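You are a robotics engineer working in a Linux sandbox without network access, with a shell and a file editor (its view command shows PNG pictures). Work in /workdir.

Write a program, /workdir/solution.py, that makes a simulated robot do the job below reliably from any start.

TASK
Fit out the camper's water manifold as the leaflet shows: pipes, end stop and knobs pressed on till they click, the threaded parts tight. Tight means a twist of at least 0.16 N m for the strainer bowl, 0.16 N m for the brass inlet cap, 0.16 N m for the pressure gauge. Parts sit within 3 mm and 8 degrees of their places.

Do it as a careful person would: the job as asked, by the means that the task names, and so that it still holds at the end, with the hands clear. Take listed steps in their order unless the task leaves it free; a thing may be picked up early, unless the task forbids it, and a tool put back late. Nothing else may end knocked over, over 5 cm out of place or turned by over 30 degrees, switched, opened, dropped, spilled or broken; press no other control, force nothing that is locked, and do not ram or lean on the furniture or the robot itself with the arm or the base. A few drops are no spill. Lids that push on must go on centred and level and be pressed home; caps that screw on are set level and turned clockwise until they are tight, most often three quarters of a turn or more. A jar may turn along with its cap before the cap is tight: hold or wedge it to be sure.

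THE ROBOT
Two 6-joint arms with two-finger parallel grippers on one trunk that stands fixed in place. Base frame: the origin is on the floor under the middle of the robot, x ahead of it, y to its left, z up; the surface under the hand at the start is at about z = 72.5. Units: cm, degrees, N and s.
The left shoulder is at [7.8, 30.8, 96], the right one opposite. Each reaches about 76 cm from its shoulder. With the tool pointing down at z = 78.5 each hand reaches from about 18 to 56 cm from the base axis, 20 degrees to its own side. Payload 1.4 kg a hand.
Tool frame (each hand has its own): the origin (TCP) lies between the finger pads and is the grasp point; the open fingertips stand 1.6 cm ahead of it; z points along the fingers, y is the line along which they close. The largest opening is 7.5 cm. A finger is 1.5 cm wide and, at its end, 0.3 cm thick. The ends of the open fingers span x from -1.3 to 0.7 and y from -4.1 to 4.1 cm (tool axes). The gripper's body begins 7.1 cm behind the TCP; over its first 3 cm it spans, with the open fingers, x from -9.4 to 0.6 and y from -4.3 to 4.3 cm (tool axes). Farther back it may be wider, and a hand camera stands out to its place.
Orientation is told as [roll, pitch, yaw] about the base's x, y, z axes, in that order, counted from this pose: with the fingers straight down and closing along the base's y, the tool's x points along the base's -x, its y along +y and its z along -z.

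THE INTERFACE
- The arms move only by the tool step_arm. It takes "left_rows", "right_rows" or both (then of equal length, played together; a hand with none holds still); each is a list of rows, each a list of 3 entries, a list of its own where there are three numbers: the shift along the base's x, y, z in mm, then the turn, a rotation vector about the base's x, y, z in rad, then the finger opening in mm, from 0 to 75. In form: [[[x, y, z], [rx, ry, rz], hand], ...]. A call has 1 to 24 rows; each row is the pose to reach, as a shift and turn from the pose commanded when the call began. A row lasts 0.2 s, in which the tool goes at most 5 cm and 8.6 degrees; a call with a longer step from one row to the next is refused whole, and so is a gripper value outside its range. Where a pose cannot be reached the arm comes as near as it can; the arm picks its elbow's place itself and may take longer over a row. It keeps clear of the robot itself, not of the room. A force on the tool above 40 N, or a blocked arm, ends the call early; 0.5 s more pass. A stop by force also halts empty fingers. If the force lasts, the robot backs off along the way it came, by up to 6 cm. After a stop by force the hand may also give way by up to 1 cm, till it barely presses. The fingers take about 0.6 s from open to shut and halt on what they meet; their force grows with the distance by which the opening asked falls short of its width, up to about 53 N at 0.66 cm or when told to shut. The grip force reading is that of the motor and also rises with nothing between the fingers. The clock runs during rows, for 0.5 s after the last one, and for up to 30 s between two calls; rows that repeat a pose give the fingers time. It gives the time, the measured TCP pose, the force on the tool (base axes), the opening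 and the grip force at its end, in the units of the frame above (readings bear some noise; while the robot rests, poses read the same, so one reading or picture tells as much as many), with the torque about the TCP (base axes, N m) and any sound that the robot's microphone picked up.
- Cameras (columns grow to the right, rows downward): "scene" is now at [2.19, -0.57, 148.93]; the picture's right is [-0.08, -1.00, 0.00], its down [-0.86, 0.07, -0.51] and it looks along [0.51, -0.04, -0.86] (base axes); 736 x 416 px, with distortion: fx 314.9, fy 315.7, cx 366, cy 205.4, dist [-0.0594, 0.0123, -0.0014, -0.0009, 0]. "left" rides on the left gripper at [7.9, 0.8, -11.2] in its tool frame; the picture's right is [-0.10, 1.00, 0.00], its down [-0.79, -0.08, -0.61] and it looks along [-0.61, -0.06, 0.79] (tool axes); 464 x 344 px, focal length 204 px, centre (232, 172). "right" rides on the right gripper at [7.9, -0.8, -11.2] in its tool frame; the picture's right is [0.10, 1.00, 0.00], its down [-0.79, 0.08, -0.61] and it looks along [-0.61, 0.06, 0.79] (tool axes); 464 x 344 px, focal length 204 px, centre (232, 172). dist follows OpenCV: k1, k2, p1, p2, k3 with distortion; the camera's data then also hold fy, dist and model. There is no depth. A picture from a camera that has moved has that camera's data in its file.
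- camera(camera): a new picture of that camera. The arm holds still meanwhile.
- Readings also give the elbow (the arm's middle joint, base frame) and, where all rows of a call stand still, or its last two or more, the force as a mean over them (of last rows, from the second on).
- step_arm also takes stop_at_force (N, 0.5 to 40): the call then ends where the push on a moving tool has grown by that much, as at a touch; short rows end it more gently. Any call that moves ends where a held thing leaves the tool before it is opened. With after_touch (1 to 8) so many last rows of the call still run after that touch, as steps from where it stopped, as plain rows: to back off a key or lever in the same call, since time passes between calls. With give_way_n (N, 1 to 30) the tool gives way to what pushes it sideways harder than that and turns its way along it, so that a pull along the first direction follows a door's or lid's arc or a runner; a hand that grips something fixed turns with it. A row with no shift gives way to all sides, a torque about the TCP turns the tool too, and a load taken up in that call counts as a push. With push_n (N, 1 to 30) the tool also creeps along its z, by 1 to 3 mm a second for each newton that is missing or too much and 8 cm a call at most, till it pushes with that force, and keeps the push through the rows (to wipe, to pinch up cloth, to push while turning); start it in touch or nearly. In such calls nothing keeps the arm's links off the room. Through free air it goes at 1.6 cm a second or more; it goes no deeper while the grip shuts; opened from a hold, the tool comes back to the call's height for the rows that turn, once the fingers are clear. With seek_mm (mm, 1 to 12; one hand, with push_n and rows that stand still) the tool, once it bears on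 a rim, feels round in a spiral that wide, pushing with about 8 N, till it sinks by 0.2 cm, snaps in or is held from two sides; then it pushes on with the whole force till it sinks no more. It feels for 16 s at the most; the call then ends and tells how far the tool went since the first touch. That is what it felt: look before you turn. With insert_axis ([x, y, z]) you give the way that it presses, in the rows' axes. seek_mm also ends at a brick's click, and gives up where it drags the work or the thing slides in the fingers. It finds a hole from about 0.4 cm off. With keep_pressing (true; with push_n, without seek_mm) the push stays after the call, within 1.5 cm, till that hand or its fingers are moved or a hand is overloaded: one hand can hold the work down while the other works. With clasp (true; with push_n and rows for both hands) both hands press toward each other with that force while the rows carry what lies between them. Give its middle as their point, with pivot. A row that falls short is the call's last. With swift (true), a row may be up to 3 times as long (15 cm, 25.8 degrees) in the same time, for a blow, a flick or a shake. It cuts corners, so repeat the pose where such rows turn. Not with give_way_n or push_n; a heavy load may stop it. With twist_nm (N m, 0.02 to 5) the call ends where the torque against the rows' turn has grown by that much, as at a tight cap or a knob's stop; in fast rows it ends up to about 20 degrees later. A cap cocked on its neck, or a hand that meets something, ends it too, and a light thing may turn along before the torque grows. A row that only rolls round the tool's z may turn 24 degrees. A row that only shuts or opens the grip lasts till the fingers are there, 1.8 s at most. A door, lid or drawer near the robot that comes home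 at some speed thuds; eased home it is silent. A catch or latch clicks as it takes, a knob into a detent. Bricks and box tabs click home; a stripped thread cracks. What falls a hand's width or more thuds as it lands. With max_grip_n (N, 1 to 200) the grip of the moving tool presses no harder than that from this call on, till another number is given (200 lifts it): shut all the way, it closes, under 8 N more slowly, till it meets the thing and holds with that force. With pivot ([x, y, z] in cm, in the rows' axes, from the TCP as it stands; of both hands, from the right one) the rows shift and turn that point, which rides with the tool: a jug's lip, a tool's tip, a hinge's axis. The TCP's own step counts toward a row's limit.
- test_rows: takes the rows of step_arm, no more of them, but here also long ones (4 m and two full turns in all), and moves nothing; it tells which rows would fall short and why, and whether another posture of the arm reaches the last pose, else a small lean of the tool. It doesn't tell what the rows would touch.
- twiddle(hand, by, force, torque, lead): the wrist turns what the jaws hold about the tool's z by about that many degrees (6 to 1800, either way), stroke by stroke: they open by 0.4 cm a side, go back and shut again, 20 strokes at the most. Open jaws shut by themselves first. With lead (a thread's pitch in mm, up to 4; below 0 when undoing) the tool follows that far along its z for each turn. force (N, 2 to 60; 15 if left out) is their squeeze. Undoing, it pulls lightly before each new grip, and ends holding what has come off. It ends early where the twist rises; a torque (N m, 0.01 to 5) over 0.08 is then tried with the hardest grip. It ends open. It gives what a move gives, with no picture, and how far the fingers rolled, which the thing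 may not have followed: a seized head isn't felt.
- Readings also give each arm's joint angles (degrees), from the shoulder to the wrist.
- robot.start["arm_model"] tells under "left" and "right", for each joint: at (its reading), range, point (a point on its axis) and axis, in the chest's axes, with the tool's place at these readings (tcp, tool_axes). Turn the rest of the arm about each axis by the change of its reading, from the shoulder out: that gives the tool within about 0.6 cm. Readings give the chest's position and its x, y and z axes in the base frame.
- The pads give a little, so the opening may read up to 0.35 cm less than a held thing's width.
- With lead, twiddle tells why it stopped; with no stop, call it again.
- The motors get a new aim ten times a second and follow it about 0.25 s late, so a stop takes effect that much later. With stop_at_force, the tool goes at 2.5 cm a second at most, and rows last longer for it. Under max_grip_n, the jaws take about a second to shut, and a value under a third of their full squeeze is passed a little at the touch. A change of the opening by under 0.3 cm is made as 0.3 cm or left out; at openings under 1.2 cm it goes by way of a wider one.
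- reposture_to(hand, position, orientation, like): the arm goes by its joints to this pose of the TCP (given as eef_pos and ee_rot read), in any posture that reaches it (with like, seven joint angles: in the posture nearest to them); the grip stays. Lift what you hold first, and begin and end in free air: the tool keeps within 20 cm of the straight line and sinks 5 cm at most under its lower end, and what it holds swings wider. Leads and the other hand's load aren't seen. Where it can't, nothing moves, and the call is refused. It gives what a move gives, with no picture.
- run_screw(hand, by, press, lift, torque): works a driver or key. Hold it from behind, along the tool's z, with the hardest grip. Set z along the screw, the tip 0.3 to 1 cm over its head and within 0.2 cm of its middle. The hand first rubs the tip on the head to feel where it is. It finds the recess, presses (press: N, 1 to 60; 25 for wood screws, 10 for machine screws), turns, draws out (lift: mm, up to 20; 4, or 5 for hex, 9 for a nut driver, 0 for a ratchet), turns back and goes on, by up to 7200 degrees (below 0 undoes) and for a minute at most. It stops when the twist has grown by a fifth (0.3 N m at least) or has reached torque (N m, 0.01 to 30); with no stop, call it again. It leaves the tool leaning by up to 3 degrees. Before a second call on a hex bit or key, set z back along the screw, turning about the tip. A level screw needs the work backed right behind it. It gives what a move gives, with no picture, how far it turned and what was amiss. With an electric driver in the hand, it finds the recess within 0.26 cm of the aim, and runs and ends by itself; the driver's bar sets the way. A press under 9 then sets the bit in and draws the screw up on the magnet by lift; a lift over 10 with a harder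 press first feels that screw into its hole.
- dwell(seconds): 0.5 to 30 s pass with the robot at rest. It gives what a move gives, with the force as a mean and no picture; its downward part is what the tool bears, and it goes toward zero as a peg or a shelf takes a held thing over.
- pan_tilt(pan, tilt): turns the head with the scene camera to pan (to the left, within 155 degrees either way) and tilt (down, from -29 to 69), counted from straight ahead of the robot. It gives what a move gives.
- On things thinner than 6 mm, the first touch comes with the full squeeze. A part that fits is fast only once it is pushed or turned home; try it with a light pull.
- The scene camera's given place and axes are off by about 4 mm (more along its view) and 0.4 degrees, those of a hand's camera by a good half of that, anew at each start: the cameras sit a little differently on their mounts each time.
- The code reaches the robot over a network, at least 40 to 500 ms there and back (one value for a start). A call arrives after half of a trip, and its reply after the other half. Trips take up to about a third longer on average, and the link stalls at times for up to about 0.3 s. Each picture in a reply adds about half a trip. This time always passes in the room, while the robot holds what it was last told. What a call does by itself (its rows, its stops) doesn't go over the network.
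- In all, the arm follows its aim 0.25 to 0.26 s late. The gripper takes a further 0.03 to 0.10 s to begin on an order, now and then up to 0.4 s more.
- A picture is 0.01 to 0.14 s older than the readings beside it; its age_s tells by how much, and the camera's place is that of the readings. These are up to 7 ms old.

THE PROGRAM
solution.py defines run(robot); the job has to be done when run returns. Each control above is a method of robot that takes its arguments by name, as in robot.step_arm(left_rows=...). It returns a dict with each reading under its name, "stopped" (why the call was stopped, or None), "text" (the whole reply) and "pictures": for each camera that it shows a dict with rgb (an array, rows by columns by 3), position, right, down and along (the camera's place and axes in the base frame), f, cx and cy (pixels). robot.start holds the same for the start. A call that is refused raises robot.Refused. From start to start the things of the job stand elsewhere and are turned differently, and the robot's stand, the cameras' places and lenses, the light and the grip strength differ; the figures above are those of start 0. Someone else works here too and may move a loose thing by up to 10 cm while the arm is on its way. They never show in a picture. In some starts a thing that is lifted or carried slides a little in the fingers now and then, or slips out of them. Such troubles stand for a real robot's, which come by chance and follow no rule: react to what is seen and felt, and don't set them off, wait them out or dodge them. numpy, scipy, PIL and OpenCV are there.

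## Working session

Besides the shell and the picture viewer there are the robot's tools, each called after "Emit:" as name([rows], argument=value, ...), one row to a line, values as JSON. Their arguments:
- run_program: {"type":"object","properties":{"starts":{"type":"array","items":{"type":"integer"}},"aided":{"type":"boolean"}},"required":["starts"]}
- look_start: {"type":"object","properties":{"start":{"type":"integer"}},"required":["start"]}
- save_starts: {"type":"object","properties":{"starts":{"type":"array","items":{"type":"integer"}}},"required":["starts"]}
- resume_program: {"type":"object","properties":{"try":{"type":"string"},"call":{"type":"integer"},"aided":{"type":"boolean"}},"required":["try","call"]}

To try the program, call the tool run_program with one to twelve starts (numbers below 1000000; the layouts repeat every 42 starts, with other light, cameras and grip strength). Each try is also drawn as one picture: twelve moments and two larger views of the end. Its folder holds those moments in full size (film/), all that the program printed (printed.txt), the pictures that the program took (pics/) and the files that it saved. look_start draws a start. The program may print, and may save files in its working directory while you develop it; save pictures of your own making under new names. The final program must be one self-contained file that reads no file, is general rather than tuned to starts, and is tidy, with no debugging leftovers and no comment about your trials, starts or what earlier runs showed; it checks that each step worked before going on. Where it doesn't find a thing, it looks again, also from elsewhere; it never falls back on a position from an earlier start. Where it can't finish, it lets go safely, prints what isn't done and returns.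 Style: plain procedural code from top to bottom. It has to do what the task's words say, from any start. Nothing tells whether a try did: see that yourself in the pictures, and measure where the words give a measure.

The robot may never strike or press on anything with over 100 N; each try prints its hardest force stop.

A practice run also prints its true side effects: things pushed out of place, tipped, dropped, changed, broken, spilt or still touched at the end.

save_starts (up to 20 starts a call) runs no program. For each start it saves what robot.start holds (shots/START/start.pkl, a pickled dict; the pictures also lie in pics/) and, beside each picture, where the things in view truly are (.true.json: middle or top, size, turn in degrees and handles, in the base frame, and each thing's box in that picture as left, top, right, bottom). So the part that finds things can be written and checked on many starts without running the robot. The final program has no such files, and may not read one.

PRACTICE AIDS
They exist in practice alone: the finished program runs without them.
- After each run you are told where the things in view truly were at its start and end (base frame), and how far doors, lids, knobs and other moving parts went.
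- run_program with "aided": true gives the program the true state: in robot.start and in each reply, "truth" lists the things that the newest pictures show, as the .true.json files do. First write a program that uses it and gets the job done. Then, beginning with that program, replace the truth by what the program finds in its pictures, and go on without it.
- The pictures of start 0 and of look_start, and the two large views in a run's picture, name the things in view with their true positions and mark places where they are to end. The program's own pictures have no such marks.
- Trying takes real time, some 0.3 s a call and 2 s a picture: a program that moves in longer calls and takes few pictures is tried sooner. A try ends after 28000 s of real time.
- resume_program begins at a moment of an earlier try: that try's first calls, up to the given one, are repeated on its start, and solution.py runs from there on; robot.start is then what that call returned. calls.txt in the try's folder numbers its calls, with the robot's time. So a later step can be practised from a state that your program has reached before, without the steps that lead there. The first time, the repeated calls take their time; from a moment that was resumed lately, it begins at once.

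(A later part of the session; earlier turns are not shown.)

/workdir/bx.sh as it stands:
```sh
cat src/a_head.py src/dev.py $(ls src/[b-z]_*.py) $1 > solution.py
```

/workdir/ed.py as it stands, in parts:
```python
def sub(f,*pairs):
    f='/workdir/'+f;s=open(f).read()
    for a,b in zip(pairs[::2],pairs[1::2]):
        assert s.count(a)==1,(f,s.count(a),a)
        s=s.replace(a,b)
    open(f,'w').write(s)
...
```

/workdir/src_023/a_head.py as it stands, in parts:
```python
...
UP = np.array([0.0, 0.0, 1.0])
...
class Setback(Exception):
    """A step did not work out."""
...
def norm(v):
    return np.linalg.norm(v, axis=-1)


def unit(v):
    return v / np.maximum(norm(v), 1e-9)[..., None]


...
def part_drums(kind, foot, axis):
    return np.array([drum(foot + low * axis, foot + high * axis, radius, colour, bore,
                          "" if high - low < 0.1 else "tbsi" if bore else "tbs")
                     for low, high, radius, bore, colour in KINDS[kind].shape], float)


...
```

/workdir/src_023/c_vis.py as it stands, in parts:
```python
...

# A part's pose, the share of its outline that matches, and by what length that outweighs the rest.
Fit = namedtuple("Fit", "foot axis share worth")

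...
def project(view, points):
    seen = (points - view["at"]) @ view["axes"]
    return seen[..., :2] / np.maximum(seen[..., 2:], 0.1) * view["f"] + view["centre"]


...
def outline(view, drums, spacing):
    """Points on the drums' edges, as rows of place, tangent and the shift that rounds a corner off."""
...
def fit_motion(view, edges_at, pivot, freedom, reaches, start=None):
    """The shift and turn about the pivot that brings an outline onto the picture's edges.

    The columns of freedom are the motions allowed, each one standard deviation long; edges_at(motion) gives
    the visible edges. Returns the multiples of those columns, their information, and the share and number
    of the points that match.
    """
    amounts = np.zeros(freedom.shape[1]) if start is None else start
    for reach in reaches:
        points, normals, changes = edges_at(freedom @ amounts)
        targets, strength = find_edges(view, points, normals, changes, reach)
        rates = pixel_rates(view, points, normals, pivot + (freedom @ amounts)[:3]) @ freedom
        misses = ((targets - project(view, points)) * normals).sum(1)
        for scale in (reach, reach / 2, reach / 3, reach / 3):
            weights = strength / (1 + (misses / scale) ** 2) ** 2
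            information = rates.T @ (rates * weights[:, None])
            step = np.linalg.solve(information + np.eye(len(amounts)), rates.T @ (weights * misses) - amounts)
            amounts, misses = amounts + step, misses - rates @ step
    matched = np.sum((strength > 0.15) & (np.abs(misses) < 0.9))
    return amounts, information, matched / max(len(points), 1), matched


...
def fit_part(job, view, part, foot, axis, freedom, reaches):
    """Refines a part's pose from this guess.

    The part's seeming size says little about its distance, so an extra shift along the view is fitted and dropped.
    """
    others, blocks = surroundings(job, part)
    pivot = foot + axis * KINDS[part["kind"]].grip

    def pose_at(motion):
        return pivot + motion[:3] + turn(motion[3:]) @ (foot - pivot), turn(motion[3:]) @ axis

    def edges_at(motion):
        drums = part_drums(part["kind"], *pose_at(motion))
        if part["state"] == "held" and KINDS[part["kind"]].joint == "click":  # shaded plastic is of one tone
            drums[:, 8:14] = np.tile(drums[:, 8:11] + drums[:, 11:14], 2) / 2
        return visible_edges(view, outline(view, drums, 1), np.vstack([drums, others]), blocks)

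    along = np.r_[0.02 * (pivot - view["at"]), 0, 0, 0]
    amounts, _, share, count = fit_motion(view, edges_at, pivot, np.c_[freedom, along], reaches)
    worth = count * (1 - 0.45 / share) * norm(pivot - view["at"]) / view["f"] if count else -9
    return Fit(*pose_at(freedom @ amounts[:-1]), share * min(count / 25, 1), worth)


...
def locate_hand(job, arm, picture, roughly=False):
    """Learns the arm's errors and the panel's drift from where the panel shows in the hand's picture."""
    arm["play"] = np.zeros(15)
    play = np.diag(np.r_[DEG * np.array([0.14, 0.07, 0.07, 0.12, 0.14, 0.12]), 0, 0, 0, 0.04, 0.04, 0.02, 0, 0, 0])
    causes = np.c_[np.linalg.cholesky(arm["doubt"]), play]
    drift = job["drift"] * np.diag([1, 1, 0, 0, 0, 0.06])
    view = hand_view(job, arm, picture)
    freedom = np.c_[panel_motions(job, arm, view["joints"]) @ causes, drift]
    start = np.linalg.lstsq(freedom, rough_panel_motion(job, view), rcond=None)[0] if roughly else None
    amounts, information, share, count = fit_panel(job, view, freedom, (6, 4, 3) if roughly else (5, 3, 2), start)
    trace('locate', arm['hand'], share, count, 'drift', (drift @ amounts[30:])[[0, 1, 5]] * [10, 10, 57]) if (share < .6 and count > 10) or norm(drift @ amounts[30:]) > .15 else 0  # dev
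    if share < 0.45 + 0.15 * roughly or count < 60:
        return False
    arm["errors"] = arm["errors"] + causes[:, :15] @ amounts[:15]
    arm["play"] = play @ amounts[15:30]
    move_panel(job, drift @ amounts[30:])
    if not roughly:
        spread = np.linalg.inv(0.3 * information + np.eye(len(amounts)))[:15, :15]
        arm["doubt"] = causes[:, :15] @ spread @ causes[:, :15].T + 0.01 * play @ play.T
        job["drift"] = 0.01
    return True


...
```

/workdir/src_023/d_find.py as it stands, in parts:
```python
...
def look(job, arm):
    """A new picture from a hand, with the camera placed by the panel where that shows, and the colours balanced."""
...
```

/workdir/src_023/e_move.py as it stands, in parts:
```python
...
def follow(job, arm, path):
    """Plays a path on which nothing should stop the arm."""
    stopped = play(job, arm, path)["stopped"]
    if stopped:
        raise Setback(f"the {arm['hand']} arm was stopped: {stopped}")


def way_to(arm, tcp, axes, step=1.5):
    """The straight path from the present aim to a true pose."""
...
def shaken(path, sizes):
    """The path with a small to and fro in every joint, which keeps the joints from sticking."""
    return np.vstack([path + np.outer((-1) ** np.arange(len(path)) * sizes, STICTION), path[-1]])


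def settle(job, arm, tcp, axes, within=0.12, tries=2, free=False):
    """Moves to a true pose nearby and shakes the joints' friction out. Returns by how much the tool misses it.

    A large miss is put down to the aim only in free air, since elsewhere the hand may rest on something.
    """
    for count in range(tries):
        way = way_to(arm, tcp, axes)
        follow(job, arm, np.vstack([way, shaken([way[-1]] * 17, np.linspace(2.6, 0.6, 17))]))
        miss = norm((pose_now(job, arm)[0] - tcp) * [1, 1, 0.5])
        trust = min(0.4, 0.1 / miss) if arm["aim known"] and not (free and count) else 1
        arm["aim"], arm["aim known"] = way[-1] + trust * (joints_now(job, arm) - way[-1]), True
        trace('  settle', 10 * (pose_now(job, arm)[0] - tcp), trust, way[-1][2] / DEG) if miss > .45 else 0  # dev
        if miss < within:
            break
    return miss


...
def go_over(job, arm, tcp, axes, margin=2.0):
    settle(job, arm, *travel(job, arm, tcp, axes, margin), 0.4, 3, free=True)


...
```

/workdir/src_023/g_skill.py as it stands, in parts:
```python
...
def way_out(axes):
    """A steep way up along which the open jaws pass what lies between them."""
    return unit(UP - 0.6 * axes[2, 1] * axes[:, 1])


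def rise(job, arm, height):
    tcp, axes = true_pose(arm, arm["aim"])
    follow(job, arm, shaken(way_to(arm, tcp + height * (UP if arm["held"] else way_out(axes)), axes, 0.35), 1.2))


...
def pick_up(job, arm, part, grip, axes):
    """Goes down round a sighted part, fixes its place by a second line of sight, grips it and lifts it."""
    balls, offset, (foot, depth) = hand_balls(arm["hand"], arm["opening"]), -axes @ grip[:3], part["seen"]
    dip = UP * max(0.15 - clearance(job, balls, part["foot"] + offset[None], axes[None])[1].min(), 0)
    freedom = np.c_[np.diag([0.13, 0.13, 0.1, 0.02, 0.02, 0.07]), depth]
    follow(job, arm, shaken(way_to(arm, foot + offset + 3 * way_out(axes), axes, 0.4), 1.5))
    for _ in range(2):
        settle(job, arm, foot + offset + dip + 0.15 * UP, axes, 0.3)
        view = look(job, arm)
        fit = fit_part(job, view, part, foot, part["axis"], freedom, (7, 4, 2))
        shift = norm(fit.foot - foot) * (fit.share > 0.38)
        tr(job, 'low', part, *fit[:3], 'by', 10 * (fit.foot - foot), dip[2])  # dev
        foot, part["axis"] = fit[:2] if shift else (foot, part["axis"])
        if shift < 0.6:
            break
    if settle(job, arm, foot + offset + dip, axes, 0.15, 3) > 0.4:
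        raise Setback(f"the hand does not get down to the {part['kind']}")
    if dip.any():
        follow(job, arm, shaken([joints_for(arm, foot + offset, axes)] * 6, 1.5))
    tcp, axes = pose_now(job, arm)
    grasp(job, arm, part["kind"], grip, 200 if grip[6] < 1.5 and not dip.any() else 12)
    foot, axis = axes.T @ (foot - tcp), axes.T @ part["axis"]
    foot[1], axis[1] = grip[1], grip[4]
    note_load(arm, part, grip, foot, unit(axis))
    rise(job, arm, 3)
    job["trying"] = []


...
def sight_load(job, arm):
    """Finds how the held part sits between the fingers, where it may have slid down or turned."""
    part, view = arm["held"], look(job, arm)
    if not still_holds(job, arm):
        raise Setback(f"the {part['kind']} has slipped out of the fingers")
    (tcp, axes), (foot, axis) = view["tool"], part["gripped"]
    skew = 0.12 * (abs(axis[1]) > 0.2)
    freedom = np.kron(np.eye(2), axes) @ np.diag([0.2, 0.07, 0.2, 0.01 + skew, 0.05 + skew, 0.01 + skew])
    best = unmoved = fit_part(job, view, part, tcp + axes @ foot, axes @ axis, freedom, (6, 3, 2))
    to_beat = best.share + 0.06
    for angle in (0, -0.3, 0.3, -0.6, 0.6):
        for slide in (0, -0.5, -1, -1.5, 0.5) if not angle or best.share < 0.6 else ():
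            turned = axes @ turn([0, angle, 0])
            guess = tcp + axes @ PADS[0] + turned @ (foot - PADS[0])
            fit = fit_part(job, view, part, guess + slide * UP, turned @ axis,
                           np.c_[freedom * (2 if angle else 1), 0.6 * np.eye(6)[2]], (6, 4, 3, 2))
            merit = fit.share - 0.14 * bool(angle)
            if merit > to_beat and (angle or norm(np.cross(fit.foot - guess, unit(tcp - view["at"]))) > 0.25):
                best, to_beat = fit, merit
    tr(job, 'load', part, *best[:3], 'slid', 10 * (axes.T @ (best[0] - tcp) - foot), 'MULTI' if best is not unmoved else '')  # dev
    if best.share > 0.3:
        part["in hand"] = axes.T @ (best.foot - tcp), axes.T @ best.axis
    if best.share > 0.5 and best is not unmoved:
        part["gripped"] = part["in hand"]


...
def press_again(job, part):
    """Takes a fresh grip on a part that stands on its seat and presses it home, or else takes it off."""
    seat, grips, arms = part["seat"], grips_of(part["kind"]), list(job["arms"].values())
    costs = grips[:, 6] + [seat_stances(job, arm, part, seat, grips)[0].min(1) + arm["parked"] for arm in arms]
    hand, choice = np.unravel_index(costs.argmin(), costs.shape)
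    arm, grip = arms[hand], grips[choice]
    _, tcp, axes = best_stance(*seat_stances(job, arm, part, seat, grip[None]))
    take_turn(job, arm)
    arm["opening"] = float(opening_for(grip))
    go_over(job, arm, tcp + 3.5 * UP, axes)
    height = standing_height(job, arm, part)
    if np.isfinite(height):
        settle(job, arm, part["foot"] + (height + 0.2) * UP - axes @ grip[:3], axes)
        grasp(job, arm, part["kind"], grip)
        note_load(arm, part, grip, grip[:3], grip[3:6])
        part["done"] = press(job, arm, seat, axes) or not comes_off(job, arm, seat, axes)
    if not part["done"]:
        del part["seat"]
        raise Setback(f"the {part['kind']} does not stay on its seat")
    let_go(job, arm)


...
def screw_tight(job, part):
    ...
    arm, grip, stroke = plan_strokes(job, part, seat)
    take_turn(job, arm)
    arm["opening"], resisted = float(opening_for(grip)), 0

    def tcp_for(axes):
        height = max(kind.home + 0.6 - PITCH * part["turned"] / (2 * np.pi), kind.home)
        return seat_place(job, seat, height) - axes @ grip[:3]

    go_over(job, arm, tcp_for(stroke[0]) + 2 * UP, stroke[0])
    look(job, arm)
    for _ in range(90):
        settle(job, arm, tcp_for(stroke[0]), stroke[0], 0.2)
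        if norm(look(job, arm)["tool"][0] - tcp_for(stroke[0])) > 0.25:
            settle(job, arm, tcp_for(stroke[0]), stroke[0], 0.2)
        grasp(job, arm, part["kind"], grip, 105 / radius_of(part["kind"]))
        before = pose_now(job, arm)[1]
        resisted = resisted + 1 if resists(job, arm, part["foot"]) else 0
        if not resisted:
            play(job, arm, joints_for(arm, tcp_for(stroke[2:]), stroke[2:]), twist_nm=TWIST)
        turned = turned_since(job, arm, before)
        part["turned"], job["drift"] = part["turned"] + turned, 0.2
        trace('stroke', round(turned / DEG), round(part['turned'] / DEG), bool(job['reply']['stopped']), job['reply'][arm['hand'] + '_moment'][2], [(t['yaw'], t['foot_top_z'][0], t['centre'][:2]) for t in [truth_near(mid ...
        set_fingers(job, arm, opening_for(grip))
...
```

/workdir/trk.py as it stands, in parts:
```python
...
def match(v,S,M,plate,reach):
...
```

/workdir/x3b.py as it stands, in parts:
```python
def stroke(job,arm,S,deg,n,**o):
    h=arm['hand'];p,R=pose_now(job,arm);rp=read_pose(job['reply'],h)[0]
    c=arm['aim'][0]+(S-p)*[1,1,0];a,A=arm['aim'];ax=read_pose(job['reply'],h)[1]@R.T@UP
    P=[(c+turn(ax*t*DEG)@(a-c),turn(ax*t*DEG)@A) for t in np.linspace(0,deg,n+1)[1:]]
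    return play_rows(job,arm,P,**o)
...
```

View /workdir/tmp/a.png

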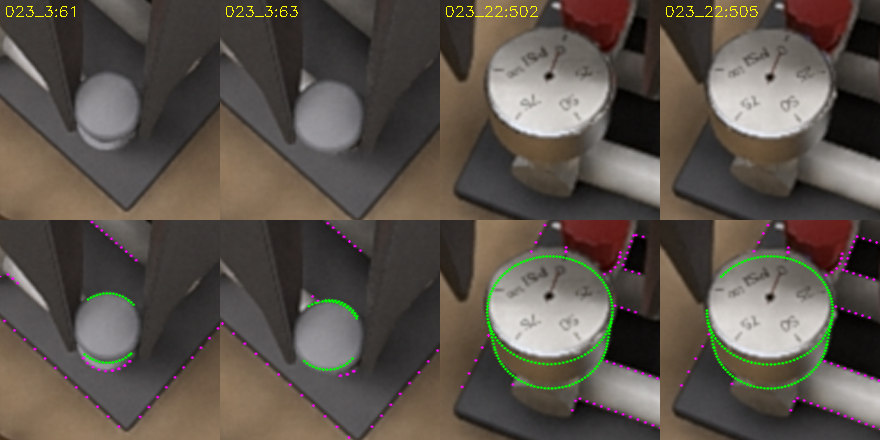

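```bash
cd /workdir && export OMP_NUM_THREADS=1 && python - <<'EOF'
from ed import *
G='src/g_skill.py'
sub('src/c_vis.py','''# A part's pose, the share of its outline that matches, and by what length that outweighs the rest.
Fit = namedtuple("Fit", "foot axis share worth")''','''# A part's pose, the share of its outline that matches, by what length that outweighs the rest, and its pixels.
Fit = namedtuple("Fit", "foot axis share worth pixels")''',
'''their information, and the share and number
    of the points that match.''','''their information, and the share and pixels
    of the points that match.''',
'''    matched = np.sum((strength > 0.15) & (np.abs(misses) < 0.9))
    return amounts, information, matched / max(len(points), 1), matched''','''    matched = targets[(strength > 0.15) & (np.abs(misses) < 0.9)]
    return amounts, information, len(matched) / max(len(points), 1), matched''',
'''    amounts, _, share, count = fit_motion(view, edges_at, pivot, np.c_[freedom, along], reaches)
    worth = count * (1 - 0.45 / share) * norm(pivot - view["at"]) / view["f"] if count else -9
    return Fit(*pose_at(freedom @ amounts[:-1]), share * min(count / 25, 1), worth)''','''    amounts, _, share, pixels = fit_motion(view, edges_at, pivot, np.c_[freedom, along], reaches)
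    worth = len(pixels) * (1 - 0.45 / share) * norm(pivot - view["at"]) / view["f"] if share else -9
    return Fit(*pose_at(freedom @ amounts[:-1]), share * min(len(pixels) / 25, 1), worth, pixels)''',
'information, share, count = fit_panel','information, share, pixels = fit_panel',
"share, count, 'drift'","share, len(pixels), 'drift'",'and count > 10)','and len(pixels) > 10)','or count < 60:','or len(pixels) < 60:')
sub(G,'''    to_beat = best.share + 0.06
''','''    to_beat, known = best.share + 0.06, project(view, outline(view, part_drums(part["kind"], *best[:2]), 1)[:, :3])
''','''            if merit > to_beat and (angle or norm(np.cross(fit.foot - guess, unit(tcp - view["at"]))) > 0.25):''',
'''            if merit > to_beat and np.sum(norm(fit.pixels[:, None] - known).min(1) > 2) >= 10:''',
'''where it may have slid down or turned."""''','''where it may have slid down or turned.

    A slide counts only if it explains edges that the former pose does not.
    """''',
'''    follow(job, arm, shaken(way_to(arm, tcp + height * (UP if arm["held"] else way_out(axes)), axes, 0.35), 1.2))''','''    creep(job, arm, tcp + height * (UP if arm["held"] else way_out(axes)), axes)''',
'''    follow(job, arm, shaken(way_to(arm, foot + offset + 3 * way_out(axes), axes, 0.4), 1.5))
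''','''    for height in (3, 0.7):
        creep(job, arm, foot + offset + dip + height * way_out(axes), axes)
''',
'''        settle(job, arm, part["foot"] + (height + 0.2) * UP - axes @ grip[:3], axes)
''','''        tcp = part["foot"] + (height + 0.2) * UP - axes @ grip[:3]
        creep(job, arm, tcp, axes)
        settle(job, arm, tcp, axes)
''',
'''    go_over(job, arm, tcp_for(stroke[0]) + 2 * UP, stroke[0])
    look(job, arm)
''','''    go_over(job, arm, tcp_for(stroke[0]) + 2.5 * UP, stroke[0])
    look(job, arm)
    creep(job, arm, tcp_for(stroke[0]), stroke[0])
''',
'''        if norm(look(job, arm)["tool"][0] - tcp_for(stroke[0])) > 0.25:
            settle(job, arm, tcp_for(stroke[0]), stroke[0], 0.2)
''','''        miss = norm(look(job, arm)["tool"][0] - tcp_for(stroke[0]))
        if miss > 0.25 and settle(job, arm, tcp_for(stroke[0]), stroke[0], 0.2) > 0.6:
            raise Setback(f"the hand does not get down to the {part['kind']}")
''')
sub('src/e_move.py','''def settle(''','''def creep(job, arm, tcp, axes):
    """Goes slowly to a true pose, on a line that the joints' friction does not bend."""
    follow(job, arm, shaken(way_to(arm, tcp, axes, 0.3), 1.4))


def settle(''')
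EOF
cat t19.py | head -20; python t20.py "(0,0.7)"
```

```text
from lab import *
# collect all part sightings
D=[]
for run in sorted(glob.glob('runs/02[01]_start*')):
    run=run[5:];L=load(run);cnt={}
    for l in open(f'runs/{run}/out.txt'):
        if '] sight ' in l:
            n=int(l[1:l.index(']')]);k=l.split('sight ')[1].split(' ax')[0];cnt[k]=cnt.get(k,0)+1
            if cnt[k]>(8 if k=='cap' else 3) or (run<'021' and k[-4:] in('pipe','knob')): continue
            if k=='gauge' and ' tilt 0 ' not in l: continue
            e=L[n];e['run']=run;e['kind']=k;D.append(e)
for run in sorted(glob.glob('runs/022_start*')):
    run=run[5:];L=load(run)
    for l in open(f'runs/{run}/out.txt'):
        if '] sight cap' in l or '] sight gauge' in l:
            e=L[int(l[1:l.index(']')])];e['run']=run;e['kind']=l.split('sight ')[1].split(' ax')[0];D.append(e)
pickle.dump(D,open('tmp/sights.pkl','wb'));print(len(D))
bowl 0 46 mean [-0.35  0.3   0.18 -0.57  0.78] sd [0.53 0.35 0.44 1.62] bad 0 0 multi 1
bowl 0.7 46 mean [-0.69  0.31  0.47 -0.57  0.78] sd [1.15 0.35 1.24 1.52] bad 4 3 multi 37
cap 0 12 mean [-0.37 -0.25  0.35 -0.46  0.65] sd [0.75 0.5  0.48 0.98] bad 0 0 multi 0
cap 0.7 12 mean [-2.08 -0.24  3.08  0.05  0.57] sd [1.09 0.52 1.84 1.78] bad 3 7 multi 3
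gauge 0 12 mean [-0.11 -0.62  0.05  0.59  0.59] sd [0.85 0.65 0.51 1.51] bad 0 0 multi 2
gauge 0.7 12 mean [-0.12 -0.61  0.03  0.43  0.6 ] sd [1.   0.75 0.69 1.35] bad 0 0 multi 11
knob 0 120 mean [-0.51  0.5  -0.01 -0.07  0.71] sd [0.85 0.54 0.71 0.8 ] bad 0 0 multi 1
knob 0.7 120 mean [-0.97  0.51  0.41  0.08  0.72] sd [1.39 0.55 1.38 1.3 ] bad 15 7 multi 95
pipe 0 125 mean [ 0.45 -0.04 -0.21 -0.37  0.85] sd [0.95 0.38 0.74 1.04] bad 2 1 multi 5
pipe 0.7 125 mean [ 0.4  -0.04 -0.19 -0.39  0.85] sd [1.06 0.38 0.82 1.28] bad 2 2 multi 122
screen 0 36 mean [ 1.05  0.36  0.31 -0.29  0.75] sd [1.83 0.48 0.78 2.06] bad 7 0 multi 0
screen 0.7 36 mean [ 0.27  0.36  1.43 -0.17  0.73] sd [2.29 0.46 2.09 1.94] bad 7 6 multi 25
stop 0 32 mean [ 0.45  0.45 -2.   -0.37  0.83] sd [0.8  0.58 1.89 0.97] bad 0 11 multi 0
stop 0.7 32 mean [-0.02  0.62  2.26  0.49  0.78] sd [1.41 1.04 2.72 5.26] bad 1 10 multi 9
```

```bash
cd /workdir && sh bx.sh && python -c "import solution" && rm -rf src_024 && cp -r src src_024
```

```text
(no output)
```

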